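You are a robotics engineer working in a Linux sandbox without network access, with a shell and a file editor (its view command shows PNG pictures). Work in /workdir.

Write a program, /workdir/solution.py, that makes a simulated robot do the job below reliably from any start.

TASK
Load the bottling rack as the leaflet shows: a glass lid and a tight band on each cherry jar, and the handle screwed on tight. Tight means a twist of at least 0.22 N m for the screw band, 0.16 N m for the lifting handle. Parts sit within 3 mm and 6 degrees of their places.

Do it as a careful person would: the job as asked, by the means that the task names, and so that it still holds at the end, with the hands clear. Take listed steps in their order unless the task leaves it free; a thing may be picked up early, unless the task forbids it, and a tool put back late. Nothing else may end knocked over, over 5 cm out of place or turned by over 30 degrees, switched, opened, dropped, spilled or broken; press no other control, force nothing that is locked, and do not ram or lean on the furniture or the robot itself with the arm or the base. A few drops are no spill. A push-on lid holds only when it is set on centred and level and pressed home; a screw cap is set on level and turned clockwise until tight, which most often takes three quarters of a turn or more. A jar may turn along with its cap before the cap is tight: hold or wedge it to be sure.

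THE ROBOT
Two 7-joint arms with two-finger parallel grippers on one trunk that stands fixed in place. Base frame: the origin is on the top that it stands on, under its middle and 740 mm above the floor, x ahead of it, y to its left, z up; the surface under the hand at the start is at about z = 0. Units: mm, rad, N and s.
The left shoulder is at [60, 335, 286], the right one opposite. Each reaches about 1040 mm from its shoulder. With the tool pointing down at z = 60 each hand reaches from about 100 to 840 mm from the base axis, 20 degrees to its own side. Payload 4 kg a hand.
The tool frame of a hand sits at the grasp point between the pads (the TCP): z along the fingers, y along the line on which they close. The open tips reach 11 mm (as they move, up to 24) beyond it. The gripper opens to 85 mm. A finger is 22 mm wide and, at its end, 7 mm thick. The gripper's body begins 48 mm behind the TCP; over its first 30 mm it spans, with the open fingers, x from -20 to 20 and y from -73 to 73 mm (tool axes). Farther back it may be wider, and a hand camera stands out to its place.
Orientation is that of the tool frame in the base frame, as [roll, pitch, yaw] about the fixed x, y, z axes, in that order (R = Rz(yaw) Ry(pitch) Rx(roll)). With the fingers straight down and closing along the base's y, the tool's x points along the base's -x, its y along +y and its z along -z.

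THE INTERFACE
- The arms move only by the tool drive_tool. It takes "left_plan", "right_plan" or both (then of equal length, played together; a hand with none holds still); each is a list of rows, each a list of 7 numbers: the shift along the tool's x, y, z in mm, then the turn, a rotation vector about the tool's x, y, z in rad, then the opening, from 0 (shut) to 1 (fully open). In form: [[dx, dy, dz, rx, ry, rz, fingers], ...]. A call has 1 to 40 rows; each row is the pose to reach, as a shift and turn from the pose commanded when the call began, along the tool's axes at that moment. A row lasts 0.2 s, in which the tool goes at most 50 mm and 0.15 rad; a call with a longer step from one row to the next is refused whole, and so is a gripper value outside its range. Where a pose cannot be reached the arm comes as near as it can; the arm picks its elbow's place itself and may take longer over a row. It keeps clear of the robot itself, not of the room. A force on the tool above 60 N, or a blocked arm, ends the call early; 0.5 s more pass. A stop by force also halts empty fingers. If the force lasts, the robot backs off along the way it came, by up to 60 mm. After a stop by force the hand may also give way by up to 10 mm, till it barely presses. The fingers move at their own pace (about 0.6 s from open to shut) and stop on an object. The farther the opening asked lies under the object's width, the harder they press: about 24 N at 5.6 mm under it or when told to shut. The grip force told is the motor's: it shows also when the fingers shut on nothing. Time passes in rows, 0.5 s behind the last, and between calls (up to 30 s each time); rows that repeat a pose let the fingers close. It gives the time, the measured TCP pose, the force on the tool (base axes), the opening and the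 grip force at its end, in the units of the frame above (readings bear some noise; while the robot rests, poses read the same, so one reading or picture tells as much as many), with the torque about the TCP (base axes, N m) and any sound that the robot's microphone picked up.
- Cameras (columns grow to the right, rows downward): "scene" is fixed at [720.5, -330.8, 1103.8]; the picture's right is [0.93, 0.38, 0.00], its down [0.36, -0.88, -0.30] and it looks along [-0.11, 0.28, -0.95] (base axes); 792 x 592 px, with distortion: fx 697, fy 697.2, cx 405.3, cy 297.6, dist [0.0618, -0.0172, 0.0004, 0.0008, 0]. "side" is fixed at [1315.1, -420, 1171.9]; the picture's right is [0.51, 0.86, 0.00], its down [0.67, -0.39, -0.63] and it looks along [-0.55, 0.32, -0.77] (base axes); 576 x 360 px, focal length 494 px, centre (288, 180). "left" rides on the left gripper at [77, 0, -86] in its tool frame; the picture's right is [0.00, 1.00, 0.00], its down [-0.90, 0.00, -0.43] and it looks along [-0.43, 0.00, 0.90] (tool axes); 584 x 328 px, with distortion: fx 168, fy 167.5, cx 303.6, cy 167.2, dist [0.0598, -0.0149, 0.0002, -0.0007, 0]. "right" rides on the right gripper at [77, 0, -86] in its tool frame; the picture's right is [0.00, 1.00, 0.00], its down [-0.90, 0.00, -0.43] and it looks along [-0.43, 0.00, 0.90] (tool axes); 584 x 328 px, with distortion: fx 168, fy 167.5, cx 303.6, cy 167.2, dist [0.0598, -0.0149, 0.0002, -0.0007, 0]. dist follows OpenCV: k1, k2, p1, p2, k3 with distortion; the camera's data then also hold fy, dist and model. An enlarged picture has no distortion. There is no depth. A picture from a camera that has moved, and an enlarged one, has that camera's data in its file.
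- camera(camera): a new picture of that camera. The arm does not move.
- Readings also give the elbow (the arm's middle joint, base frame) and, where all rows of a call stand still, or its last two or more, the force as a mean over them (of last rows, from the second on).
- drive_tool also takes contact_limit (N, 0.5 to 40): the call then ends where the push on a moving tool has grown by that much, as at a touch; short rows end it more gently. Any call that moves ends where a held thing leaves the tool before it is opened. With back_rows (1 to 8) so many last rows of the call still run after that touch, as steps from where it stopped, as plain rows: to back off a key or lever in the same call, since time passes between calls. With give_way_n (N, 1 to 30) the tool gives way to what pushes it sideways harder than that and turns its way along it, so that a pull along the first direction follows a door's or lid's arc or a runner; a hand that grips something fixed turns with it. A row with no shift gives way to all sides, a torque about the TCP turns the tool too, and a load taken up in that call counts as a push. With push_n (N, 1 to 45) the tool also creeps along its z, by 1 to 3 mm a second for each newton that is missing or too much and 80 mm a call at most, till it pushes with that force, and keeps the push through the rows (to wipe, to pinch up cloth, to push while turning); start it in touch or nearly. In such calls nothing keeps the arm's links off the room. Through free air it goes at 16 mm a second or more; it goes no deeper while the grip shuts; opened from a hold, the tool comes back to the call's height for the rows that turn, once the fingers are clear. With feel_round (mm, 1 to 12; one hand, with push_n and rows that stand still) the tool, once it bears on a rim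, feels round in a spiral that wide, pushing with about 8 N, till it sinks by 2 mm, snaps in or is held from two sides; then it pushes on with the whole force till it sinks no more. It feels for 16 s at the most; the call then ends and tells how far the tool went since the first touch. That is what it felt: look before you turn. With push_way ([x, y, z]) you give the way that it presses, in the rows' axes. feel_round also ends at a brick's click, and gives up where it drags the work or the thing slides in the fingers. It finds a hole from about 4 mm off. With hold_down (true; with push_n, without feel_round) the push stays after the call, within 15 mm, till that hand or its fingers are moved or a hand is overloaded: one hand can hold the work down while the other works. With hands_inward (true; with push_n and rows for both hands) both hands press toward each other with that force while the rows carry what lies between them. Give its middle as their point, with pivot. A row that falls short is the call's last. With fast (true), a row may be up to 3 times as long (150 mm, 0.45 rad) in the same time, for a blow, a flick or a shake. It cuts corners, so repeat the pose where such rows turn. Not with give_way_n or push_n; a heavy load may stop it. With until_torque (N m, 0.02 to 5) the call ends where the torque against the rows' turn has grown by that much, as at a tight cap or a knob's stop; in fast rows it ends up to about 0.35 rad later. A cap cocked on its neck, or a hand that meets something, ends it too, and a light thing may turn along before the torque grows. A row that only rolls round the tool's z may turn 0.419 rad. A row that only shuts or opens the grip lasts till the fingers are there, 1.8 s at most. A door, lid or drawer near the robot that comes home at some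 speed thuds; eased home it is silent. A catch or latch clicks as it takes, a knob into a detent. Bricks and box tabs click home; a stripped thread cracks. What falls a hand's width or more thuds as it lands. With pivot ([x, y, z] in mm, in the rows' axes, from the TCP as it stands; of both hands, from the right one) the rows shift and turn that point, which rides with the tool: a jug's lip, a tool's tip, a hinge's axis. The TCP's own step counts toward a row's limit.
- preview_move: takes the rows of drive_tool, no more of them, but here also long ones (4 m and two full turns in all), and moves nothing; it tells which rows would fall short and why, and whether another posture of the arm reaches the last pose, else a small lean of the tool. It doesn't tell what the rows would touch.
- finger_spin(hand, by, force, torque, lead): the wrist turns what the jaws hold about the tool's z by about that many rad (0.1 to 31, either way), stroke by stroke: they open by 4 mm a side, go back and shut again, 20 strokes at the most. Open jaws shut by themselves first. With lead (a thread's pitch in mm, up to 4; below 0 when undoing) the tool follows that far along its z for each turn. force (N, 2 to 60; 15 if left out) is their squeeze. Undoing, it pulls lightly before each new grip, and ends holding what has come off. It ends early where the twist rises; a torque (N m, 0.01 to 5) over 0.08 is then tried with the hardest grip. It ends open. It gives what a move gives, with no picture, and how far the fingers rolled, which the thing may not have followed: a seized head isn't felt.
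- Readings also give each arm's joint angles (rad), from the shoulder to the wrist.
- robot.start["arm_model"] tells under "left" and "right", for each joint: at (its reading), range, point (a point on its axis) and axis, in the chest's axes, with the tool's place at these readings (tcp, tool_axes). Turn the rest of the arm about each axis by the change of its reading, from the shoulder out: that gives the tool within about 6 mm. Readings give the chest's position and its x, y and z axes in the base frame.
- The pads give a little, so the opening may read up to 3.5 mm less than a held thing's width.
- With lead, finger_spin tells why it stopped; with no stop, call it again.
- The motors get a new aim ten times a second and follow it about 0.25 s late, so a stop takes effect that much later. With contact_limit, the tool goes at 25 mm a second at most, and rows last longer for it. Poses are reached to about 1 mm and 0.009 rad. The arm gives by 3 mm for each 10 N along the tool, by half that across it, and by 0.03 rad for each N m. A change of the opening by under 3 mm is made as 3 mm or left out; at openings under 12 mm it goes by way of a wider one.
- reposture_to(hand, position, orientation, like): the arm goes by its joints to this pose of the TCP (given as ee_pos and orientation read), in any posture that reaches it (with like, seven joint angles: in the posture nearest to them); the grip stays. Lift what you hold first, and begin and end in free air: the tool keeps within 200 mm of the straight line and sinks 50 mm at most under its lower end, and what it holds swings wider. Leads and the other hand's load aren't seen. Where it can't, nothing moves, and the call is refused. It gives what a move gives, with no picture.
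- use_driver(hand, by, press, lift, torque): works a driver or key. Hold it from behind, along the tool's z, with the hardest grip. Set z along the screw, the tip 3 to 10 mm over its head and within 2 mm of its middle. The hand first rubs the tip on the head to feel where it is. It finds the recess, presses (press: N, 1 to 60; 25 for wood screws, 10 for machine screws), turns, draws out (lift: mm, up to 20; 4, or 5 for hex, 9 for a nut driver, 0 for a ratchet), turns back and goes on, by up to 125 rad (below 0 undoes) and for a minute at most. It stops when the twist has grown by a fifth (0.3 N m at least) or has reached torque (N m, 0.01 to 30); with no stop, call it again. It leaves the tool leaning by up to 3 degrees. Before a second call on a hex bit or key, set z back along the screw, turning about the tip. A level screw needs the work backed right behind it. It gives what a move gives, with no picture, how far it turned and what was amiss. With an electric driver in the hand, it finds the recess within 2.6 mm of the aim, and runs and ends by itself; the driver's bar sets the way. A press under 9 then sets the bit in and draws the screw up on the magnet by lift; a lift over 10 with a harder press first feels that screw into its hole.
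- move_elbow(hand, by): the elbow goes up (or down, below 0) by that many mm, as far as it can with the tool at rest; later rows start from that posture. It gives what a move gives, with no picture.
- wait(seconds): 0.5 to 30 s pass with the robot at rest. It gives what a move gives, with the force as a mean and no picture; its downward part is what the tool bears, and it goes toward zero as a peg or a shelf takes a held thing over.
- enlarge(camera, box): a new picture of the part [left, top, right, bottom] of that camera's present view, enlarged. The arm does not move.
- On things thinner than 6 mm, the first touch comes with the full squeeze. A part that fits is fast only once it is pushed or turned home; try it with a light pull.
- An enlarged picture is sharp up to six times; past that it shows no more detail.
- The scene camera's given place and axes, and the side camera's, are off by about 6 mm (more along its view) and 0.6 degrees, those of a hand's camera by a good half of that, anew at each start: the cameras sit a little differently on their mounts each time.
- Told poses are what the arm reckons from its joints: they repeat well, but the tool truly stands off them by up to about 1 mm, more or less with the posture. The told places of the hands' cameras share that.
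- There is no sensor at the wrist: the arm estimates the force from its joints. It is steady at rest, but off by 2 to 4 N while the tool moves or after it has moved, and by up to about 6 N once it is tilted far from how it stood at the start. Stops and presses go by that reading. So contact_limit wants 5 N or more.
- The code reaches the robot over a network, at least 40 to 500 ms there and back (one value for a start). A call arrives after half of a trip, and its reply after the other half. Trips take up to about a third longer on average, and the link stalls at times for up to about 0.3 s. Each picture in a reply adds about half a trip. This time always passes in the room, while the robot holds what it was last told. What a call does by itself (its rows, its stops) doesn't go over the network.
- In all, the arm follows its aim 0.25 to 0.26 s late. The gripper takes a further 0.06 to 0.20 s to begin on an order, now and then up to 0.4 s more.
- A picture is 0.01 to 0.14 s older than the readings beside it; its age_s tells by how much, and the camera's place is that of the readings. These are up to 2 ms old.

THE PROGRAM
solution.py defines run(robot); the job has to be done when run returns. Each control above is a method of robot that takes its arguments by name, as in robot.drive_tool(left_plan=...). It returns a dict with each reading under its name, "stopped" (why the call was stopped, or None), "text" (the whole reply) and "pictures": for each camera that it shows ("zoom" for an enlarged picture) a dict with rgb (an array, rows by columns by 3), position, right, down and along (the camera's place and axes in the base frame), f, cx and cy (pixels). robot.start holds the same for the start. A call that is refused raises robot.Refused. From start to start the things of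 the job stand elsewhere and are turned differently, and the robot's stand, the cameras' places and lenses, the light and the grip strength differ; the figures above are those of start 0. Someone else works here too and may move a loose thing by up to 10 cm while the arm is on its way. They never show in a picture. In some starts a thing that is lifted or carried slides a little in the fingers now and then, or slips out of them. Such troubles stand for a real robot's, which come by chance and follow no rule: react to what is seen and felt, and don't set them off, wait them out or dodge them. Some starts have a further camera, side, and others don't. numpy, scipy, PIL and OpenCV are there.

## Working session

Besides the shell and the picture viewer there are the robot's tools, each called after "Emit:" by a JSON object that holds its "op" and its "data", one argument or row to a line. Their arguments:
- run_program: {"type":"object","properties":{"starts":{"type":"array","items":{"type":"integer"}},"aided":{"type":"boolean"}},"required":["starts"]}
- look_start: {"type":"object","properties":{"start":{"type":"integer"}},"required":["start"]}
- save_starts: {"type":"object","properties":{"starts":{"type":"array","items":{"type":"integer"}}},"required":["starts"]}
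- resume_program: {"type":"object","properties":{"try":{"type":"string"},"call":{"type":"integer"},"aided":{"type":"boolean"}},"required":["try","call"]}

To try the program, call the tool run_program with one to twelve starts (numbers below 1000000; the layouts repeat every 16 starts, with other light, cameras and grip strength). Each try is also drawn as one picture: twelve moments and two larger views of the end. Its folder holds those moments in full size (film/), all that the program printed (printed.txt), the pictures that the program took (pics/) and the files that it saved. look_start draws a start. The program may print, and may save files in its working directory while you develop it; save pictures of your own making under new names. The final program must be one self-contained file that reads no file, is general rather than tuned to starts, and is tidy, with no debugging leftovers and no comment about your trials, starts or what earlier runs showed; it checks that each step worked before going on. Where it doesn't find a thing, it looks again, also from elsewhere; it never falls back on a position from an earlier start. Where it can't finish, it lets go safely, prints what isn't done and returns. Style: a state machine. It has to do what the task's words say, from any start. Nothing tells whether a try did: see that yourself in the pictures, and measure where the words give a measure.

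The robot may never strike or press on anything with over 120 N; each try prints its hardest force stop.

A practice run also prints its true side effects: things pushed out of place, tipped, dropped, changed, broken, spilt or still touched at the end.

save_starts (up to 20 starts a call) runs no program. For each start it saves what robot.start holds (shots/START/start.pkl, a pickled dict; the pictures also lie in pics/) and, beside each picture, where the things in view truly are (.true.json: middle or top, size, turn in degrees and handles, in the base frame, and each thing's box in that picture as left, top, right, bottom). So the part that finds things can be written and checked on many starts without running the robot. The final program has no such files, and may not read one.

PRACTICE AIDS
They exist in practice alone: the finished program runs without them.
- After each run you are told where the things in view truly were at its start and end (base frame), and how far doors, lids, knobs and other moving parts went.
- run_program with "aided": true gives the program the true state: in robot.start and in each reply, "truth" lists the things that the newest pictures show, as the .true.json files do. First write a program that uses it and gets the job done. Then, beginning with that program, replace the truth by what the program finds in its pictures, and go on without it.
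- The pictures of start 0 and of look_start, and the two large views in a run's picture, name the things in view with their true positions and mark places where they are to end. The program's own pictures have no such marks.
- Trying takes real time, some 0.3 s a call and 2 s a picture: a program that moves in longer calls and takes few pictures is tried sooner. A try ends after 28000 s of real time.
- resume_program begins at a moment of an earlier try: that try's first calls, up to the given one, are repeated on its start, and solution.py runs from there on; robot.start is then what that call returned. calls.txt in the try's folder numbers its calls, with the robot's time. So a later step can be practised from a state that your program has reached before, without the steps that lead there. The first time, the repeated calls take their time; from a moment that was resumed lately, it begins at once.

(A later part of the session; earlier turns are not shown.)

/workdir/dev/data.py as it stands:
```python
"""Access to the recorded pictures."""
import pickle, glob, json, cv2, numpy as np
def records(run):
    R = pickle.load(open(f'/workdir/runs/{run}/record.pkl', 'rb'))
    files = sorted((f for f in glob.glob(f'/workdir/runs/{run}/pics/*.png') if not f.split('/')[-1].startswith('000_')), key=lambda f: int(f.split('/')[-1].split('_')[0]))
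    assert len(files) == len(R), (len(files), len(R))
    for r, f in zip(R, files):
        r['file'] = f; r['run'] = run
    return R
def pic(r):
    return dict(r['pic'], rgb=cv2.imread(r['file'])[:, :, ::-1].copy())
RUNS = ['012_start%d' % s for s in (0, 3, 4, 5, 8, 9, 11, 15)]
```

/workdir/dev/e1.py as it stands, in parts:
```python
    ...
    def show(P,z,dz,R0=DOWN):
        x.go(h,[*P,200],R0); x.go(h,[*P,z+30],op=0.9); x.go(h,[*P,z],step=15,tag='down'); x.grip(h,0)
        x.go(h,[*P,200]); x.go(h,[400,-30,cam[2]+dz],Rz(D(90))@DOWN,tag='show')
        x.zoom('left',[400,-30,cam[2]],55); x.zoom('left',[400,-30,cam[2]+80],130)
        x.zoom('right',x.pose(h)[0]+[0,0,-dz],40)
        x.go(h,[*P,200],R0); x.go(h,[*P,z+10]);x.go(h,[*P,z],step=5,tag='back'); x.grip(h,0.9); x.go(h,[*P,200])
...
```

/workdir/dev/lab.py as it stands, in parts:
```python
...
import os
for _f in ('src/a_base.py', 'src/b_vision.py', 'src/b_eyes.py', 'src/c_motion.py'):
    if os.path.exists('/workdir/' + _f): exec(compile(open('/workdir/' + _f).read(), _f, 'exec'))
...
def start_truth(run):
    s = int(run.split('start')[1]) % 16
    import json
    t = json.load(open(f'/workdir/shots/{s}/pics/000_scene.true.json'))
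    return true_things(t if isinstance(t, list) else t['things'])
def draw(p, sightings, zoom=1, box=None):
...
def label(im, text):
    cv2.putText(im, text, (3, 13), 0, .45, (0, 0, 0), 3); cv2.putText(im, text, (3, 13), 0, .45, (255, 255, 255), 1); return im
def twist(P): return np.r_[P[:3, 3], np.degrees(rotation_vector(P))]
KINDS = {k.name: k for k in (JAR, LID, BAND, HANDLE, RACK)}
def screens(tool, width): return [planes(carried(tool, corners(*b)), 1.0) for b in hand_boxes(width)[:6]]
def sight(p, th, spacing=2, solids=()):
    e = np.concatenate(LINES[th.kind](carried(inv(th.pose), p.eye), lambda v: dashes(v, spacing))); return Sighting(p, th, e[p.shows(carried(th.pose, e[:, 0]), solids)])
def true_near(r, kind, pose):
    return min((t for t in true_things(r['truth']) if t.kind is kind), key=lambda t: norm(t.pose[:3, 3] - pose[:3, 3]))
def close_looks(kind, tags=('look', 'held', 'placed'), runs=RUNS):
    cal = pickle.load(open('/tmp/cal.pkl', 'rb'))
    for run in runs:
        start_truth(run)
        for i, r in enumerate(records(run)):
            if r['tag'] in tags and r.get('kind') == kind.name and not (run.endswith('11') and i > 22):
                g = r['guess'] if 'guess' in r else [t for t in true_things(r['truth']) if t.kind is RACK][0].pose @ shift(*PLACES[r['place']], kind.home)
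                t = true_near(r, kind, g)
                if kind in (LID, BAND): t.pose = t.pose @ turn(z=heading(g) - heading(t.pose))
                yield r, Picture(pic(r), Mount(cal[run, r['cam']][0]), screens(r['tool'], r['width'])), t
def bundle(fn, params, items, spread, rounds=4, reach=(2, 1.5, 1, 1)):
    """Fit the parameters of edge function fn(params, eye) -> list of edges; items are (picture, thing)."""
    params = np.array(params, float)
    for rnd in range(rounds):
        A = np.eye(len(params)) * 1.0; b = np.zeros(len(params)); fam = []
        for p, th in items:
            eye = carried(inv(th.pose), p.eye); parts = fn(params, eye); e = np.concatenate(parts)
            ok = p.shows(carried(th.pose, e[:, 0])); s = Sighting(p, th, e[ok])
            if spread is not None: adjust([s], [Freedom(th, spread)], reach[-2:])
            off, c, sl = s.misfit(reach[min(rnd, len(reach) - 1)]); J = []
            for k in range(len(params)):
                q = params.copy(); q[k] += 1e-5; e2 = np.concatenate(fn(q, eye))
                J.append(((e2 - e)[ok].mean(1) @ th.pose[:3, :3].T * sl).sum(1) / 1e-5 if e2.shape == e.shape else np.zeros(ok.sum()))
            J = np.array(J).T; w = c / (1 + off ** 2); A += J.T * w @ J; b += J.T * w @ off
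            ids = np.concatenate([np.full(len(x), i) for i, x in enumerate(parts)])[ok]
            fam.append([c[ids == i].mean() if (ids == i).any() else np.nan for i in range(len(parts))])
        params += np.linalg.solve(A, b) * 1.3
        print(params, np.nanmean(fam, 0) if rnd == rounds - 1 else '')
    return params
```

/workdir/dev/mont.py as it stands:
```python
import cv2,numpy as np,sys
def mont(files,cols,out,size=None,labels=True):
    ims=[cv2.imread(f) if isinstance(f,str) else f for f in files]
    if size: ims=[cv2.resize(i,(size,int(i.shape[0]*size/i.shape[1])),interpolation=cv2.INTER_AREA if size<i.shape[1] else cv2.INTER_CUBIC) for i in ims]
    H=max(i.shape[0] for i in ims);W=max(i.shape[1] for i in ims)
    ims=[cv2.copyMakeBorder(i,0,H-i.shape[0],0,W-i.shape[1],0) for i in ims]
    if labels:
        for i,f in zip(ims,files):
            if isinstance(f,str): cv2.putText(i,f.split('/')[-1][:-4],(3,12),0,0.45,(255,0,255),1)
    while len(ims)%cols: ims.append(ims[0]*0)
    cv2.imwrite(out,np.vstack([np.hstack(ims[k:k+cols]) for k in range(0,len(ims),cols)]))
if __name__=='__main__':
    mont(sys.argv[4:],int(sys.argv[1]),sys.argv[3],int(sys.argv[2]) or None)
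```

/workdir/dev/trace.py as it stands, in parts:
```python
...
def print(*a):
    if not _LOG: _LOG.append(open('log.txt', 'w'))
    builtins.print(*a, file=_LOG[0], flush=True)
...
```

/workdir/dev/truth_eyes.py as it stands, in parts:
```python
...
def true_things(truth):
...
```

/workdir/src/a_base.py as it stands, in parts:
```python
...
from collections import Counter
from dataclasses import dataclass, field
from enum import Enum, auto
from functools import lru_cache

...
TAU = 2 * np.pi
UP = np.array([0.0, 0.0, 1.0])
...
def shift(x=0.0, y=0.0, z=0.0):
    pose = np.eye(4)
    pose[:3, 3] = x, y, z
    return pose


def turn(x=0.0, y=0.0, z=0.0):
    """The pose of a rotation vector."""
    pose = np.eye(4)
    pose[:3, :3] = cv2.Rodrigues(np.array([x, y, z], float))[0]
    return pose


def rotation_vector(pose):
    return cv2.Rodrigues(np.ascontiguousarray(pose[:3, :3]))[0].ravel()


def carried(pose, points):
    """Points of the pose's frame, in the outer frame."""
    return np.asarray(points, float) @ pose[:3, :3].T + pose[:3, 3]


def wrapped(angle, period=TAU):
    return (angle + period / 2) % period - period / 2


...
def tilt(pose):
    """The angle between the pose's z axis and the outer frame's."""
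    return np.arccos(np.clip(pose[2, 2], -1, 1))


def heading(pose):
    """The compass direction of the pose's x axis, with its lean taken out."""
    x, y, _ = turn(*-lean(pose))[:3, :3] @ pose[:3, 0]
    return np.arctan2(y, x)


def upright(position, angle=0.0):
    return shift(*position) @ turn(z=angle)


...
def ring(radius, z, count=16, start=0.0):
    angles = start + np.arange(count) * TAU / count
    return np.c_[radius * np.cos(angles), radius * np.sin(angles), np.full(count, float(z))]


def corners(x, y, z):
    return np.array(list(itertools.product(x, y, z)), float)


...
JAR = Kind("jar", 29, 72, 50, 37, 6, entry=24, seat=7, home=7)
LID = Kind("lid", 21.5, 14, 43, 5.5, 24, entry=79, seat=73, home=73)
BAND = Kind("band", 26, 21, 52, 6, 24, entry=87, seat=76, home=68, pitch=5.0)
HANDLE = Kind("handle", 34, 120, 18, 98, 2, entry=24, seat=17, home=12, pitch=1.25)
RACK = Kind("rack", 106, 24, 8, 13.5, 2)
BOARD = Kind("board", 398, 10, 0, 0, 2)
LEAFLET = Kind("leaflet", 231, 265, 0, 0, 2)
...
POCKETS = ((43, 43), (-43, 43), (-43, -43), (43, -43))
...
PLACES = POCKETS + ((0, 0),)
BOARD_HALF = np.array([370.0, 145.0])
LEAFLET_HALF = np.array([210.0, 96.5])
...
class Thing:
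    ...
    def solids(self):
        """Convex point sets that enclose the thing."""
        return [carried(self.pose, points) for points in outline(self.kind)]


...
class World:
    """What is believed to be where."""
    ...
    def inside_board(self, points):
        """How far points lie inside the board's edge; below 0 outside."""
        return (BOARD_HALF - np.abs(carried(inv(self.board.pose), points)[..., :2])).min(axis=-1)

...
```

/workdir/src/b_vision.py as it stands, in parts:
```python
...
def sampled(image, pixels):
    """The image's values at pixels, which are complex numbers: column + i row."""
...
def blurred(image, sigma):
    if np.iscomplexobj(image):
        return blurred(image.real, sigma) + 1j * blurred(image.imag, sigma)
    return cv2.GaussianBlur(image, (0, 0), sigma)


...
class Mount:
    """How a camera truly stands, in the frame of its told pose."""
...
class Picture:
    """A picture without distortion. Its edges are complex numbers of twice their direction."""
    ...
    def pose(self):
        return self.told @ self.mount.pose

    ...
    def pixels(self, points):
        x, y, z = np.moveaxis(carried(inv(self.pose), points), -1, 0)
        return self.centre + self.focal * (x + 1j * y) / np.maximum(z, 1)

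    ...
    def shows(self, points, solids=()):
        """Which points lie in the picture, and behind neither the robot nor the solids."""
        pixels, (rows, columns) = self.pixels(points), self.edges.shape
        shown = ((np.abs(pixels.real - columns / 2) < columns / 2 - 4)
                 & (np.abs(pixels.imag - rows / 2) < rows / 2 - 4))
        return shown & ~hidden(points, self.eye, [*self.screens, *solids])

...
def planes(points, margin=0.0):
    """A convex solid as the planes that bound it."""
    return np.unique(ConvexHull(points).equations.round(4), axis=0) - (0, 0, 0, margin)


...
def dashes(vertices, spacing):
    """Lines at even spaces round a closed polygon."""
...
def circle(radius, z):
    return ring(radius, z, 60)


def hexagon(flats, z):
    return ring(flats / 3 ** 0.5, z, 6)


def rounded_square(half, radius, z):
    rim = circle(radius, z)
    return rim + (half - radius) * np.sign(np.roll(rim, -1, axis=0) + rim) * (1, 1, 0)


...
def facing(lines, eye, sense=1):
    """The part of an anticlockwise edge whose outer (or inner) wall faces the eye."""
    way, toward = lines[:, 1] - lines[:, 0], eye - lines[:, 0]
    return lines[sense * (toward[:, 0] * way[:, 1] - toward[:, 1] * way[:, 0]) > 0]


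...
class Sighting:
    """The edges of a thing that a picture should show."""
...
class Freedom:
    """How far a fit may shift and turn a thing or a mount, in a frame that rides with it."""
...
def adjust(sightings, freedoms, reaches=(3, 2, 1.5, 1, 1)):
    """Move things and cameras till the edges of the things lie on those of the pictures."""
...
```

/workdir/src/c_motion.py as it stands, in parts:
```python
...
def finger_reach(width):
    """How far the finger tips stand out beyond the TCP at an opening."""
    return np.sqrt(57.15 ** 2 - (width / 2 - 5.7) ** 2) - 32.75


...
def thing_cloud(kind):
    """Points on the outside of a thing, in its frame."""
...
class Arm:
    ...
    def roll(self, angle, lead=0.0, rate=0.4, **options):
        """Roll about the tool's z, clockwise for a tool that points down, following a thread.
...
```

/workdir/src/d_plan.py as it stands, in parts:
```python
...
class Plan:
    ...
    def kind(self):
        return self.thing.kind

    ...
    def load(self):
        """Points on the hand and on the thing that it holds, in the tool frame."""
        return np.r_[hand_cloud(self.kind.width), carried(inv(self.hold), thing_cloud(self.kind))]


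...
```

View /tmp/m.png

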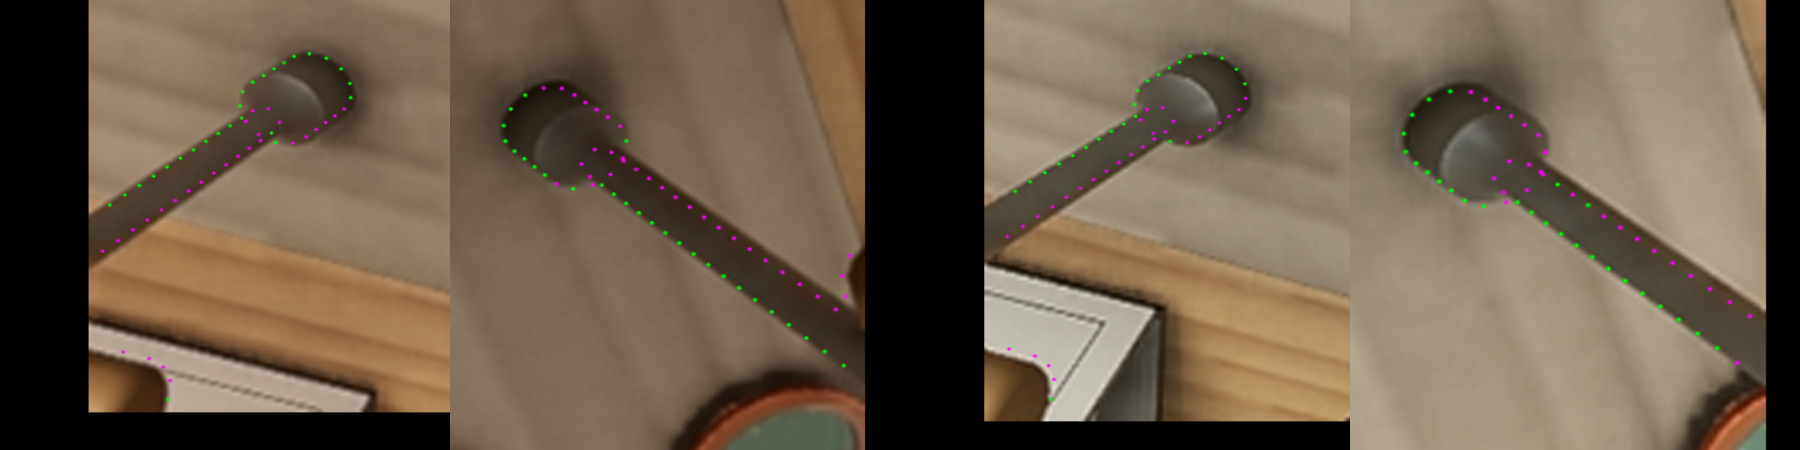

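```bash
cd /workdir; cat > /tmp/t7.py <<'E'
exec(open('/workdir/dev/lab.py').read())
cal=pickle.load(open('/tmp/cal.pkl','rb')); cut=lambda v: dashes(v,2)
def fn(eye):
    out=[cut(rounded_square(80,18.5,7)),cut(circle(9.5,11))]
    for o in POCKETS:
        t=eye-(*o,0); out+=[facing(cut(hexagon(57.3,7)),t)+(*o,0),facing(cut(hexagon(51.8,7)),t,-1)+(*o,0)]
    return np.concatenate(out)
items=[]
for (run,side),(M,P) in cal.items():
    R=records(run); start_truth(run)
    c=[r for r in R if r['tag']=='calib' and r['cam']==side]
    if any(c[0]['stacks']): continue
    m=Mount(M); th=Thing(RACK,P); ps=[Picture(pic(r),m) for r in c]; S=[]
    for p in ps:
        e=fn(carried(inv(th.pose),p.eye)); S.append(Sighting(p,th,e[p.shows(carried(th.pose,e[:,0]))]))
    adjust(S,[Freedom(m,(4,4,4,.01,.01,.01)),Freedom(th,(10,10,0.01,0.001,0.001,.1))],(2,1.5,1))
    items+=[(p,th,POCKETS) for p in ps]
    for r in [r for r in R if r['cam']==side and r['tag'] in('seat','placed') and r['kind']=='jar'][:2]:
        p=Picture(pic(r),m,screens(r['tool'],r['width'])+[planes(np.concatenate(t.solids()),2) for t in true_things(r['truth']) if t.kind is JAR]); t2=Thing(RACK,th.pose.copy())
        e=fn(carried(inv(t2.pose),p.eye)); s=Sighting(p,t2,e[p.shows(carried(t2.pose,e[:,0]))]); adjust([s],[Freedom(t2,(2,2,.5,.002,.002,.02))],(4,3,2,1.5,1))
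        items+=[(p,t2,POCKETS)]*2
rs=np.arange(23,32,.1); zs=np.arange(27,3,-.25); ims=[]
for sense in (1,-1):
    M=np.zeros((len(zs),len(rs))); N=M+1e-6
    for p,th,pk in items:
        g=np.log(blurred(p.rgb.mean(2),.7)+25); G=(cv2.Scharr(g,-1,1,0)+1j*cv2.Scharr(g,-1,0,1)).astype(np.complex64)
        for o in pk:
            unit=dashes(hexagon(2,0),.4); mid=unit.mean(1); way=unit[:,1]-unit[:,0]; out=np.cross(way,UP); eye=carried(inv(th.pose),p.eye)
            P=mid[None,None]*rs[None,:,None,None]+zs[:,None,None,None]*UP+(*o,0)
            ok=(sense*((eye-P)*out).sum(-1)>10)&p.shows(carried(th.pose,mid*28+(*o,15)))
            px=p.pixels(carried(th.pose,P)); w=p.pixels(carried(th.pose,P+way*.1))-px; w/=abs(w)
            v=(sampled(G,px.reshape(-1,px.shape[-1])).reshape(px.shape)*np.conj(1j*w)).real; v=v/(1+abs(v)*.3)
            M+=(v*ok).sum(-1); N+=ok.sum(-1)
    im=cv2.applyColorMap((np.clip(M/N/4+.5,0,1)*255).astype(np.uint8),cv2.COLORMAP_TURBO); k=6; im=cv2.resize(im,None,fx=k,fy=k,interpolation=cv2.INTER_NEAREST)
    for v in range(24,32): cv2.putText(im,'|%d'%v,(int((v-rs[0])*10*k),im.shape[0]-3),0,.4,(0,0,0),1)
    for v in range(5,27,2): cv2.putText(im,'-%d'%v,(0,int((zs[0]-v)*4*k)+6),0,.4,(0,0,0),1)
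    ims.append(im)
mont(ims,2,'/tmp/m.png')
E
python3 /tmp/t7.py
```

```text
(no output)
```

View /tmp/m.png

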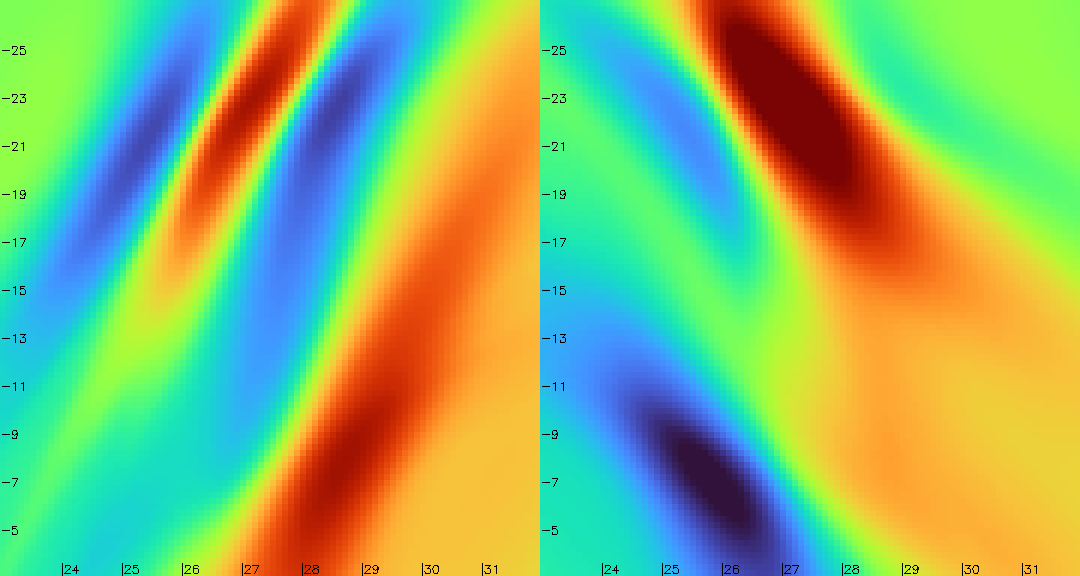

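```bash
cd /workdir; cat > src/b_vision.py <<'E'


# ------------------------------------------------------------------------------- pictures
#
# Pixels are complex numbers, column + i row. An edge in a picture is a complex number too,
# whose angle is twice the edge's direction and whose size is its strength.

def sampled(image, pixels):
    if np.iscomplexobj(image):
        pairs = image.view(np.float32).reshape(*image.shape, 2)
        return sampled(pairs, pixels).view(np.complex64)[..., 0]
    places = np.ascontiguousarray(np.atleast_2d(pixels), np.complex64)
    return cv2.remap(image, places.view(np.float32).reshape(*places.shape, 2), None,
                     cv2.INTER_LINEAR, borderMode=cv2.BORDER_CONSTANT)


def blurred(image, sigma):
    if np.iscomplexobj(image):
        return blurred(image.real, sigma) + 1j * blurred(image.imag, sigma)
    return cv2.GaussianBlur(image, (0, 0), sigma)


def edge_field(rgb):
    """The edges of a picture; 1 is about the weakest that stands out from the grain."""
    tone = np.log(blurred(rgb, 0.9) + 25)
    doubled = ((cv2.Scharr(tone, -1, 0, 1) - 1j * cv2.Scharr(tone, -1, 1, 0)) ** 2).sum(axis=2)
    strength = np.sqrt(np.abs(doubled)) + 1e-6
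    return doubled / strength / np.clip(3 * np.median(strength), 0.35, 0.9)


def widened(edges, sigma):
    """The edges, thinned to lines of like strength and then spread over some pixels."""
    strength = np.abs(edges)
    rows, columns = np.indices(strength.shape, np.float32)
    here, across = columns + 1j * rows, 1j * np.sqrt(edges / (strength + 1e-6))
    crest = strength >= np.maximum(sampled(strength, here + across),
                                   sampled(strength, here - across))
    lines = edges * crest * strength / (1 + strength ** 2)
    return (blurred(lines, sigma) * sigma * TAU ** 0.5).astype(np.complex64)


def planes(points, margin=0.0):
    """The convex solid of the points, as the planes that bound it."""
    return np.unique(ConvexHull(points).equations.round(4), axis=0) - (0, 0, 0, margin)


def hidden(points, eye, solids):
    """Which points have one of the solids between them and the eye."""
    covered = np.zeros(len(points), bool)
    for solid in solids:
        far, near = points @ solid[:, :3].T + solid[:, 3], solid[:, :3] @ eye + solid[:, 3]
        share = far / np.where(far == near, 1e-9, far - near)
        enter = np.where(far > 0, np.where(near >= 0, 2, share), 0).max(axis=1)
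        covered |= enter < np.where((near > 0) & (far <= 0), share, 1).min(axis=1)
    return covered


@dataclass(eq=False)
class Mount:
    """How a camera truly stands, in the frame of its told pose."""
    pose: np.ndarray = field(default_factory=shift)


@dataclass(eq=False)
class Picture:
    """A picture without distortion; screens are the solids that may block its view."""
    rgb: np.ndarray
    told: np.ndarray
    mount: Mount
    focal: float
    centre: complex
    screens: list = field(default_factory=list)
    spreads: dict = field(default_factory=dict, init=False)

    @classmethod
    def of(cls, data, mount, screens):
        axes = np.column_stack([data[axis] for axis in ("right", "down", "along")])
        return cls(data["rgb"].astype(np.float32),
                   shift(*data["position"]) @ turn(*rotation_vector(axes)), mount, data["f"],
                   complex(data["cx"] - 0.5, data["cy"] - 0.5), screens)

    @property
    def pose(self):
        return self.told @ self.mount.pose

    @property
    def eye(self):
        return self.pose[:3, 3]

    @cached_property
    def edges(self):
        return edge_field(self.rgb)

    def spread(self, sigma):
        sigma = 1.4 ** max(round(np.log(sigma) / np.log(1.4)), 0)
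        if sigma not in self.spreads:
            self.spreads[sigma] = widened(self.edges, sigma)
        return self.spreads[sigma]

    def scale(self, point):
        """Pixels to the mm at a point."""
        return self.focal / max(carried(inv(self.pose), point)[2], 1)

    def pixels(self, points):
        local = carried(inv(self.pose), points)
        return self.centre + self.focal * (local[..., 0] + 1j * local[..., 1]) / np.maximum(
            local[..., 2], 1)

    def lines(self, ends):
        """The pixels and directions of short lines (n, 2, 3)."""
        a, b = self.pixels(ends).T
        return (a + b) / 2, (b - a) / (np.abs(b - a) + 1e-9)

    def shows(self, points):
        """Which points lie in the picture and behind no screen."""
        pixels, (rows, columns) = self.pixels(points), self.rgb.shape[:2]
        return ((np.abs(pixels.real - columns / 2) < columns / 2 - 4)
                & (np.abs(pixels.imag - rows / 2) < rows / 2 - 4)
                & ~hidden(points, self.eye, self.screens))

    def round_about(self, point, radius):
        """The part of the picture round a point."""
        pixel, half = self.pixels(point), radius * self.scale(point)
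        rows, columns = self.rgb.shape[:2]
        left = int(np.clip(pixel.real - half, 0, columns - 16))
        top = int(np.clip(pixel.imag - half, 0, rows - 16))
        part = self.rgb[top:max(int(pixel.imag + half), top + 16),
                        left:max(int(pixel.real + half), left + 16)]
        return replace(self, rgb=part, centre=self.centre - complex(left, top))

    def behind(self, things):
        """The picture with things for further screens."""
        picture = copy(self)
        picture.screens = self.screens + [solid @ inv(thing.pose) for thing in things
                                          for solid in body(thing.kind)]
        return picture

    def nearest_edges(self, pixels, ways, reach):
        """For lines: how far to the side the likeliest edge runs, and how clear that is."""
        offsets = np.arange(-int(2 * reach) - 2, int(2 * reach) + 3)
        cuts = sampled(self.edges, pixels[:, None] + 1j * ways[:, None] * offsets)
        cuts = cuts * np.conj(ways[:, None]) ** 2
        cuts = np.maximum(cuts.real - np.abs(cuts.imag), 0)
        before, middle, after = cuts[:, :-2], cuts[:, 1:-1], cuts[:, 2:]
        crest = (middle > before) & (middle >= after)
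        bend = 2 * middle - before - after + 1e-9
        places = offsets[1:-1] + crest * (after - before) / (2 * bend)
        clearness = crest * middle ** 2 / (1 + middle ** 2) * np.exp(-0.5 * (places / reach) ** 2)
        best = np.arange(len(pixels)), clearness.argmax(axis=1)
        return places[best], clearness[best]


# ------------------------------------------------------------------------------- looks of things
#
# An edge of a thing is a closed row of vertices in its frame; the eye is given in that frame.
# For fitting, edges are cut into lines: an array (n, 2, 3) of the ends of 1 mm dashes.

def dashes(vertices, spacing):
    sides = np.roll(vertices, -1, axis=0) - vertices
    lengths = norm(sides, axis=1) + 1e-9
    run = np.cumsum(lengths)
    count = int(run[-1] / spacing) + 1
    places = (np.arange(count) + 0.5) * run[-1] / count
    k = np.searchsorted(run, places)
    ways = sides[k] / lengths[k, None]
    middles = vertices[k] + ways * (places - run[k] + lengths[k])[:, None]
    return np.stack([middles - ways / 2, middles + ways / 2], axis=1)


def circle(radius, z):
    return ring(radius, z, 60)


def hexagon(flats, z):
    return ring(flats / 3 ** 0.5, z, 6)


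def rectangle(half, z, radius=0.01):
    rim = ring(radius, z, 40, TAU / 80)
    return rim + np.sign(rim) * (half[0] - radius, half[1] - radius, 0)


def lathed(*profile):
    """Points on a body of revolution, from pairs of radius and height."""
    return np.concatenate([ring(radius, z, 24) for radius, z in profile])


def contour(points, eye):
    """The outline of the convex body of the points."""
    rays = points - eye
    axes = np.linalg.svd(rays.mean(axis=0)[None])[2]
    flat = (rays @ axes[1:].T / (rays @ axes[:1].T)).astype(np.float32)
    return points[cv2.convexHull(flat, returnPoints=False)[:, 0]]


def facing(lines, eye, sense=1):
    """The part of an anticlockwise edge whose outer (or inner) wall faces the eye."""
    way, toward = lines[:, 1] - lines[:, 0], eye - lines[:, 0]
    return lines[sense * (toward[:, 0] * way[:, 1] - toward[:, 1] * way[:, 0]) > 0]


CHERRY = lathed(*[(7.3 * np.cos(angle), 7.3 * np.sin(angle)) for angle in np.arange(-1.2, 1.6, 0.3)])
CHERRIES = ring(8.65, 56, 3)
GLASS = np.r_[hexagon(50, 0), hexagon(50, 51.7)]
SYRUP = np.r_[hexagon(44.2, 6.3), hexagon(44.2, 50), hexagon(36.5, 56.7)]
SKIRT = np.r_[circle(25.7, 0), circle(25.7, 21)]
BAR = carried(shift(z=111) @ turn(y=np.pi / 2), lathed(
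    (6.5, -34), (8.3, -33.2), (9, -31.5), (9, 31.5), (8.3, 33.2), (6.5, 34)))
STEM = lathed((4, 20), (4, 104))
SOCKET = lathed((8.3, 0), (8.3, 16))
PLATE = rectangle((80, 80), 7, 18.5)
TENT = np.r_[corners(*np.outer(LEAFLET_HALF, (-1, 1)), (0,)),
             corners((-LEAFLET_HALF[0], LEAFLET_HALF[0]), (0,), (LEAFLET.height,))]


@lru_cache(None)
def body(kind):
    """The convex solids of a thing that hide what lies behind them."""
    shapes = {JAR: [GLASS, lathed((21, 50), (21, 72))], LID: [lathed((21, 7), (21, 14))],
              BAND: [SKIRT[::3]], HANDLE: [BAR[::2], STEM[::3], SOCKET[::2]], LEAFLET: [TENT],
              RACK: [np.r_[hexagon(56, 8), hexagon(56, 22)] + (*pocket, 0) for pocket in POCKETS]}
    return [planes(shape, -0.3) for shape in shapes.get(kind, [])]


def jar_lines(eye, cut):
    return [cut(circle(21.5, 72)), cut(circle(17.5, 71)), facing(cut(circle(21.8, 59.3)), eye),
            facing(cut(hexagon(50, 51.7)), eye), facing(cut(hexagon(44.2, 50)), eye),
            cut(contour(GLASS, eye)), cut(contour(SYRUP, eye)),
            *(cut(contour(CHERRY + centre, eye)) for centre in CHERRIES)]


def lid_lines(eye, cut):
    return [cut(circle(21.25, 14)), cut(circle(16.45, 8.3)), cut(circle(21.5, 9.4)),
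            facing(cut(circle(21.5, 7.5)), eye)]


def band_lines(eye, cut):
    near, hole = (21, 16.8) if eye[2] > 0 else (0, 23)
    return [cut(contour(SKIRT, eye)), cut(circle(hole, near)), facing(cut(circle(25.7, near)), eye)]


def handle_lines(eye, cut):
    bar, stem, socket = (cut(contour(points, eye)) for points in (BAR, STEM, SOCKET))
    return [lines[~hidden(lines[:, 0], eye, body(HANDLE))] for lines in (bar, stem, socket)]


def rack_lines(eye, cut):
    walls, hollows = [cut(PLATE), cut(circle(9.5, 11))], []
    for pocket in POCKETS:
        there = eye - (*pocket, 0)
        walls += [facing(cut(hexagon(57.1, z)), there) + (*pocket, 0) for z in (7, 22.6)]
        hollows += [cut(hexagon(54.2, 22.6)) + (*pocket, 0),
                    facing(cut(hexagon(51.6, 7)), there, -1) + (*pocket, 0)]
    walls = np.concatenate(walls)
    return [walls[~hidden(walls[:, 0], eye, body(RACK))], *hollows]


LINES = {JAR: jar_lines, LID: lid_lines, BAND: band_lines, HANDLE: handle_lines, RACK: rack_lines,
         BOARD: lambda eye, cut: [cut(rectangle(BOARD_HALF, BOARD.height))],
         LEAFLET: lambda eye, cut: [cut(contour(TENT, eye))]}


def visible_lines(picture, thing, fineness=1.0):
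    """The lines of a thing that the picture should show, in the thing's frame."""
    eye = carried(inv(thing.pose), picture.eye)
    spacing = min(thing.kind.radius, 45) / 13 / fineness
    lines = np.concatenate(LINES[thing.kind](eye, lambda vertices: dashes(vertices, spacing)))
    rays = lines[:, 0] - eye
    lines = lines[np.abs(((lines[:, 1] - lines[:, 0]) * rays).sum(axis=1)) < 0.9 * norm(rays, axis=1)]
    return lines[picture.shows(carried(thing.pose, lines[:, 0]))]


# ------------------------------------------------------------------------------- fitting

class Sighting:
    """A thing, and the lines of it that a picture should show."""

    def __init__(self, picture, thing, lines=None):
        self.picture, self.thing = picture, thing
        self.lines = visible_lines(picture, thing) if lines is None else lines

    def misfit(self, reach):
        """For each line: how far off its edge runs, how clear that is, and how the offset
        changes with a shift of the line."""
        picture, ends = self.picture, carried(self.thing.pose, self.lines)
        pixels, ways = picture.lines(ends)
        offsets, clearness = picture.nearest_edges(pixels, ways, reach)
        normals, rays = 1j * ways, (pixels - picture.centre) / picture.focal
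        slopes = np.c_[normals.real, normals.imag, -(normals * np.conj(rays)).real]
        depths = carried(inv(picture.pose), ends[:, 0])[:, 2:]
        return offsets, clearness, slopes @ picture.pose[:3, :3].T * picture.focal / depths

    def match(self):
        """The share of the lines that are really there; few lines count for less."""
        return self.misfit(1.0)[1].sum() / max(len(self.lines), 80) if len(self.lines) else 0.0


@dataclass
class Freedom:
    """How far a fit may shift and turn a thing or a mount, in a frame that rides with it."""
    target: object
    spread: tuple
    frame: np.ndarray = field(default_factory=shift)


def adjust(sightings, freedoms, reach):
    """Move things and cameras till the things' lines lie on edges within so many pixels."""
    starts = [freedom.target.pose for freedom in freedoms]
    spread = np.concatenate([freedom.spread for freedom in freedoms])
    moved = np.zeros(len(spread))
    for reach in np.r_[np.geomspace(max(reach, 1.5), 1, 8), 1, 1]:
        matrix, pull = np.eye(len(spread)), -moved
        for sighting in (sighting for sighting in sightings if len(sighting.lines)):
            offsets, clearness, slopes = sighting.misfit(reach)
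            points = carried(sighting.thing.pose, sighting.lines[:, 0])
            columns = []
            for freedom in freedoms:
                own = freedom.target is sighting.thing
                sign = own - (freedom.target is sighting.picture.mount)
                frame = (sighting.thing if own else sighting.picture).pose @ freedom.frame
                columns += [sign * slopes @ frame[:3, :3],
                            sign * np.cross(points - frame[:3, 3], slopes) @ frame[:3, :3]]
            jacobian = np.hstack(columns) * spread
            weights = clearness / (reach ** 2 + offsets ** 2) * 100 / max(len(offsets), 100)
            matrix = matrix + jacobian.T * weights @ jacobian
            pull = pull + jacobian.T * weights @ offsets
        moved = moved + np.linalg.solve(matrix, pull)
        for freedom, start, move in zip(freedoms, starts, (moved * spread).reshape(-1, 6)):
            freedom.target.pose = (start @ freedom.frame @ shift(*move[:3]) @ turn(*move[3:])
                                   @ inv(freedom.frame))


def fitted(picture, kind, pose, spread, frame, reach):
    """The match and the pose of a thing, fitted from a guess that is off by up to reach mm."""
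    thing = Thing(kind, pose)
    for pixels in (reach * picture.scale(pose[:3, 3]), 1.5):
        sighting = Sighting(picture, thing)
        adjust([sighting], [Freedom(thing, spread, frame)], pixels)
    return sighting.match(), thing.pose


def slid_over(picture, kind, pose, shifts, blur):
    """The score and the pose of the shift that lays a thing best on the picture's edges."""
    ends = carried(pose, visible_lines(picture, Thing(kind, pose), 0.5))
    if len(ends) < 12:
        return 0.0, pose
    edges = sampled(picture.spread(blur * picture.scale(pose[:3, 3])),
                    picture.pixels(ends.mean(axis=1) + shifts[:, None]))
    scores = (edges * np.conj(picture.lines(ends)[1]) ** 2).real.sum(axis=1) / max(len(ends), 40)
    return scores.max(), shift(*shifts[scores.argmax()]) @ pose
E
python3 - <<'E'
s=open('/workdir/src/a_base.py').read()
s=s.replace("from dataclasses import dataclass, field\n","from copy import copy\nfrom dataclasses import dataclass, field, replace\n").replace("import lru_cache","import cached_property, lru_cache")
open('/workdir/src/a_base.py','w').write(s)
s=open('/workdir/dev/lab.py').read()
s=s.replace("s.edges","s.lines").replace("Picture(pic(r), Mount(cal[run, r['cam']][0]), screens","Picture.of(pic(r), Mount(cal[run, r['cam']][0]), screens")
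a=s.index("def sight("); b=s.index("def true_near"); s=s[:a]+s[b:]
s=s[:s.index("def bundle")]
s+='''
def fitted_true(r):
    T = true_things(r['truth']); rack = [t for t in T if t.kind is RACK][0]
    return [Thing(KINDS[k], rack.pose @ shift(*PLACES[i], KINDS[k].home)) for i, st in enumerate(r['stacks']) for k in st]
'''
open('/workdir/dev/lab.py','w').write(s)
E
cat > /tmp/t1.py <<'E'
exec(open('/workdir/dev/lab.py').read())
cal={}
for run in RUNS:
    R=records(run); start_truth(run)
    for side in ('left','right'):
        c=[r for r in R if r['tag']=='calib' and r['cam']==side]
        if not c: continue
        m=Mount(); true=[t for t in true_things(c[0]['truth']) if t.kind is RACK][0]; rack=Thing(RACK,true.pose.copy())
        ps=[Picture.of(pic(r),m,screens(r['tool'],r['width'])).behind(fitted_true(r)) for r in c]
        F=[Freedom(m,(4,4,4,.01,.01,.01)),Freedom(rack,(10,10,0.01,0.001,0.001,.1))]
        for reach in (12,2):
            S=[Sighting(p,rack) for p in ps]; adjust(S,F,reach)
        print(run[4:],side,twist(m.pose),twist(inv(true.pose)@rack.pose)[[0,1,5]],np.array([s.match() for s in S]))
        cal[run,side]=m.pose,rack.pose
pickle.dump(cal,open('/tmp/cal.pkl','wb'))
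E
python3 /tmp/t1.py
```

```text
start0 left [-0.41  4.12  0.88  0.04 -0.17 -0.18] [ 1.61 -0.72 -0.21] [0.76 0.78 0.81]
start0 right [2.95 0.16 0.24 0.09 0.2  0.03] [-0.82 -0.16  0.09] [0.85 0.82 0.83]
start3 left [ 2.26 -3.08  7.66  0.12  0.1   0.01] [0.59 0.2  0.32] [0.76 0.77 0.78]
start3 right [ 2.81 -2.93  5.67 -0.05 -0.11 -0.04] [-0.1  -0.62  0.28] [0.82 0.82 0.78]
start4 left [ 3.28  2.8  -4.15  0.18  0.07 -0.2 ] [ 1.3  -1.19  0.23] [0.81 0.8  0.86]
start4 right [ 1.63  0.48  5.95 -0.09 -0.36 -0.13] [-1.16  0.16 -0.06] [0.82 0.83 0.84]
start5 left [-0.95  0.43  1.78 -0.02 -0.07 -0.02] [1.18 1.29 0.12] [0.84 0.84 0.85]
start5 right [ 1.21  1.55  0.83  0.09 -0.38 -0.21] [ 0.76 -0.14  0.02] [0.77 0.88 0.85]
start8 left [ 2.17  0.25  4.1   0.03 -0.04 -0.02] [ 2.06 -0.56  0.27] [0.85 0.87 0.82]
start8 right [ 0.52  1.06  1.65 -0.03  0.04  0.03] [ 0.3  -1.29 -0.06] [0.83 0.84 0.8 ]
start9 left [-0.9   3.14 -2.4  -0.01 -0.07 -0.04] [-1.2   0.45 -0.12] [0.84 0.85 0.88]
start9 right [-0.87  2.83  3.29 -0.   -0.4  -0.21] [0.28 0.71 0.13] [0.84 0.8  0.83]
start11 left [-2.25 -2.19  3.92  0.01  0.08  0.05] [-0.35  1.2   0.02] [0.8  0.86 0.83]
start15 left [ 3.39 -2.28 -2.69 -0.19  0.28  0.07] [-0.53  0.53 -0.08] [0.77 0.78 0.79]
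start15 right [-0.19 -1.25  0.67  0.04 -0.44  0.44] [ 0.87  0.01 -0.38] [0.67 0.76 0.79]
```

```bash
cd /workdir; cat > src/b_find.py <<'E'


# ------------------------------------------------------------------------------- finding things

FLAT = np.radians(3.5)
PROPPED = {JAR: (0.17, 0.35), LID: (0.2, 0.4, 0.6), BAND: (0.2, 0.4)}
FALLEN = {JAR: (1.25, np.pi / 2), LID: (np.pi,), BAND: (np.pi / 2, np.pi), HANDLE: (np.pi / 2,)}


def middle(kind, pose):
    return carried(pose, (0, 0, kind.height / 2))


def on_ray(eye, point, height):
    """Where the line of sight through a point has a height."""
    return eye + (point - eye) * (height - eye[2]) / (point[2] - eye[2])


def level_frame(kind, pose):
    """Level axes through a thing's middle, in its own frame."""
    return inv(pose) @ shift(*middle(kind, pose))


def grid(reach, step):
    """Level shifts within a square."""
    row = step * np.arange(-(reach // step), reach // step + 1)
    return corners(row, row, (0,))


@lru_cache(None)
def stances(kind, fallen):
    """The poses in which a thing may lie on level ground, with its middle over the origin."""
    if fallen:
        poses = [turn(z=way) @ turn(x=angle) @ turn(z=roll) for angle in FALLEN.get(kind, ())
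                 for way in np.arange(0, TAU * np.sin(angle).round() + 0.01, 0.27)
                 for roll in ((0, TAU / 6) if kind is JAR else (0,))]
    else:
        rolls = {JAR: np.arange(8) * TAU / 24, HANDLE: np.arange(18) * TAU / 36,
                 RACK: np.arange(45) * TAU / 90}.get(kind, (0,))
        leans = [np.zeros(3)] + [way for angle in PROPPED.get(kind, ())
                                 for way in ring(angle, 0, int(30 * angle) + 1)]
        poses = [turn(*way) @ turn(z=roll) for way in leans for roll in rolls]
    return [shift(*-middle(kind, pose)[:2], -carried(pose, thing_cloud(kind))[:, 2].min()) @ pose
            for pose in poses]


def best_of(findings, count=None):
    """The best of pairs of a score and a pose, or a list of so many best ones."""
    ranked = sorted(findings, key=lambda finding: -finding[0])
    return ranked[0] if count is None else ranked[:count]


class Finder:
    """Finds things in pictures."""

    def __init__(self, world):
        self.world = world

    def near(self, picture, kind, point, reach, fallen=False):
        """The match and pose of the likeliest thing of a kind with its middle near a point."""
        inside = self.world.inside_board(point)
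        picture = picture.round_about(point, max(kind.radius, kind.height / 2) + reach + 25)
        shifts, lying, propped = grid(reach, 2.0), [], []
        for stance in stances(kind, fallen):
            flat = abs(stance[2, 2]) > 0.999 or abs(stance[2, 2]) < 0.001
            levels = ([0.0] * int(inside < (reach - 8 if flat else 45))
                      + [BOARD.height] * int(inside > (-reach - 8 if flat else 45)))
            for level in levels:
                spot = on_ray(picture.eye, point, level + middle(kind, stance)[2])
                (lying if flat else propped).append(
                    slid_over(picture, kind, shift(*spot[:2], level) @ stance, shifts, 1.3))
        findings = []
        for _, pose in best_of(lying, 3):
            match, pose = fitted(picture, kind, pose, (4, 4, 0.3, 0.002, 0.002, 0.2),
                                 level_frame(kind, pose), 2)
            findings.append((match + 0.04, pose))
        for _, pose in best_of(propped + lying, 5):
            findings.append(fitted(picture, kind, pose, (4, 4, 2, 0.1, 0.1, 0.2),
                                   level_frame(kind, pose), 2))
        return best_of(findings)

    def in_hand(self, picture, kind, tool, hold):
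        """The match and pose of a held thing, which may have slid or swung between the pads."""
        pads = tool @ shift(z=finger_reach(kind.width) - 8)
        spread = (1.5, 0.7, 1.5, 0.04 if kind is HANDLE else 0.01, 0.05, 0.015)
        shifts = corners(np.arange(-9, 9.1, 1.5), (0,), np.arange(-4.5, 15, 1.5)) @ tool[:3, :3].T
        kept, slid = [], []
        for roll in (0, TAU / 6) if kind is JAR else (0,):
            pose = tool @ inv(hold) @ turn(z=roll)
            kept.append(fitted(picture, kind, pose, spread, inv(pose) @ pads, 1))
            slid += [slid_over(picture, kind, pads @ turn(y=swing) @ inv(pads) @ pose, shifts, 0.8)
                     for swing in np.arange(-0.48, 0.5, 0.06)]
        slid = [fitted(picture, kind, pose, spread, inv(pose) @ pads, 1)
                for _, pose in best_of(slid, 5)]
        return best_of(kept + [(match - 0.03, pose) for match, pose in slid])
E
sed -i "s#'src/b_vision.py', 'src/b_eyes.py', 'src/c_motion.py'#'src/c_motion.py', 'src/b_vision.py', 'src/b_find.py', 'src/b_eyes.py'#" dev/lab.py
cat >> dev/lab.py <<'E'
def true_world(run):
    w = World()
    for t in start_truth(run):
        if t.kind in (BOARD, LEAFLET, RACK): setattr(w, t.kind.name, t)
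    return w
def error(kind, true, pose):
    d = middle(kind, pose) - middle(kind, true); h = 0 if kind in (LID, BAND) else np.degrees(wrapped(heading(pose) - heading(true), TAU / kind.sides))
    return np.r_[d, np.degrees(tilt(inv(true) @ pose)), h]
E
cat > /tmp/t8.py <<'E'
exec(open('/workdir/dev/lab.py').read())
rng=np.random.default_rng(0); bad=[]
for name in sys.argv[1:]:
    kind=KINDS[name]; E=[]; t0=time.time()
    for r,p,t in close_looks(kind,('look',)):
        f=Finder(true_world(r['run'])); m,pose=f.near(p,kind,middle(kind,t.pose)+(*rng.uniform(-12,12,2),0),16)
        e=error(kind,t.pose,pose); E.append(np.r_[m,e])
        if norm(e[:3])>3 or e[3]>3 or abs(e[4])>3 or tilt(t.pose)>.02:
            print(' ',r['run'][4:],r['file'][-12:-9],'tilt %.0f'%np.degrees(tilt(t.pose)),E[-1])
        if norm(e[:3])>3 or e[3]>4 or abs(e[4])>3: bad.append(label(draw(p,[Sighting(p,Thing(kind,pose))],2,400),str(E[-1])))
    E=np.array(E); print(name,len(E),'match',np.percentile(E[:,0],[0,10,50]),'mean',E[:,1:].mean(0),'sd',E[:,1:].std(0),'s/look %.2f'%((time.time()-t0)/len(E)))
if bad: mont(bad[:8],4,'/tmp/bad_%s.png'%sys.argv[1])
E
export OMP_NUM_THREADS=1; python3 /tmp/t8.py jar handle rack > /tmp/o1 & python3 /tmp/t8.py lid band; wait; cat /tmp/o1
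```

```text
  start0 205 tilt 31 [ 0.68  1.22 -0.74  0.22  9.36  0.  ]
  start0 220 tilt 0 [ 0.47  3.78  0.12 -3.84 15.8   0.  ]
  start3 193 tilt 36 [ 0.61 -0.66 -0.85 -0.67  0.36  0.  ]
  start4 175 tilt 20 [ 0.46  1.13 -0.72 -0.35  4.4   0.  ]
  start4 187 tilt 0 [ 0.55  0.09 -3.59 -4.52 29.91  0.  ]
  start4 190 tilt 0 [ 0.56  0.27 -4.37 -5.78 24.4   0.  ]
  start5 164 tilt 0 [ 0.52  2.67 -1.66 -5.37 30.1   0.  ]
  start5 203 tilt 0 [ 0.52 -0.64 -2.22 -3.73  2.02  0.  ]
  start8 217 tilt 0 [ 0.56 -1.05 -2.95 -3.05  1.74  0.  ]
  start8 274 tilt 0 [ 0.54 -1.13 -2.69 -2.94  1.75  0.  ]
  start15 743 tilt 0 [ 0.57  1.32  1.4  -3.01  1.56  0.  ]
lid 38 match [0.38 0.52 0.65] mean [ 0.35 -0.63 -1.05  3.23  0.  ] sd [1.17 1.27 1.62 7.89 0.  ] s/look 0.16
  start0 400 tilt 21 [ 0.85 -1.17  0.08 -1.38  0.69  0.  ]
  start0 444 tilt 19 [ 0.83 -0.35  0.14 -0.97  5.23  0.  ]
  start3 633 tilt 0 [ 0.97 -1.54  0.42 -2.62  1.36  0.  ]
  start3 666 tilt 12 [ 0.98 -1.24  0.83 -2.11  0.45  0.  ]
  start4 484 tilt 0 [ 0.98 -1.86  0.63 -2.38  2.63  0.  ]
  start5 373 tilt 0 [ 0.98 -0.58 -1.43 -2.69  0.59  0.  ]
  start8 370 tilt 15 [ 0.78 -1.86 -0.05 -1.46  0.93  0.  ]
  start9 482 tilt 0 [ 0.97 -0.89  1.73 -2.34  1.03  0.  ]
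  start9 526 tilt 0 [ 0.98 -0.5   1.68 -2.6   1.79  0.  ]
  start9 559 tilt 0 [ 0.96 -0.37  0.96 -2.04  3.14  0.  ]
  start15 216 tilt 19 [ 0.8   1.46  0.38 -1.39 14.34  0.  ]
  start15 259 tilt 18 [ 0.87  0.79  0.32 -3.34  2.93  0.  ]
  start15 302 tilt 12 [ 0.97 -0.01  0.25 -2.57  1.74  0.  ]
band 72 match [0.76 0.87 0.93] mean [-0.72  0.03 -1.72  0.82  0.  ] sd [0.95 0.9  0.54 1.82 0.  ] s/look 0.12
  start9 112 tilt 21 [ 0.4  -2.47  1.1   0.71  2.26 -0.18]
  start11 033 tilt 16 [ 0.43 -6.96  5.33  0.68 19.77 -2.19]
  start11 071 tilt 72 [  0.2   -7.91   7.88   2.27  72.   -20.51]
jar 55 match [0.2  0.48 0.57] mean [-0.34 -0.34 -0.03  1.74 -0.81] sd [1.58 1.61 0.35 9.92 2.77] s/look 0.58
handle 7 match [0.69 0.7  0.72] mean [-0.5   0.29  0.08  0.12 -0.09] sd [0.82 0.48 0.08 0.19 0.28] s/look 0.14
  start15 033 tilt 5 [ 0.79  0.48  0.11 -0.34  0.87 -0.36]
rack 2 match [0.79 0.79 0.79] mean [ 0.61  0.18 -0.04  0.45 -0.74] sd [0.13 0.07 0.31 0.42 0.38] s/look 0.51
```

```bash
cd /workdir; python3 -c "
import sys; sys.path.insert(0,'dev')
from mont import mont
mont(['/tmp/bad_lid.png','/tmp/bad_jar.png'],1,'/tmp/m.png',labels=False)"
```

```text
(no output)
```

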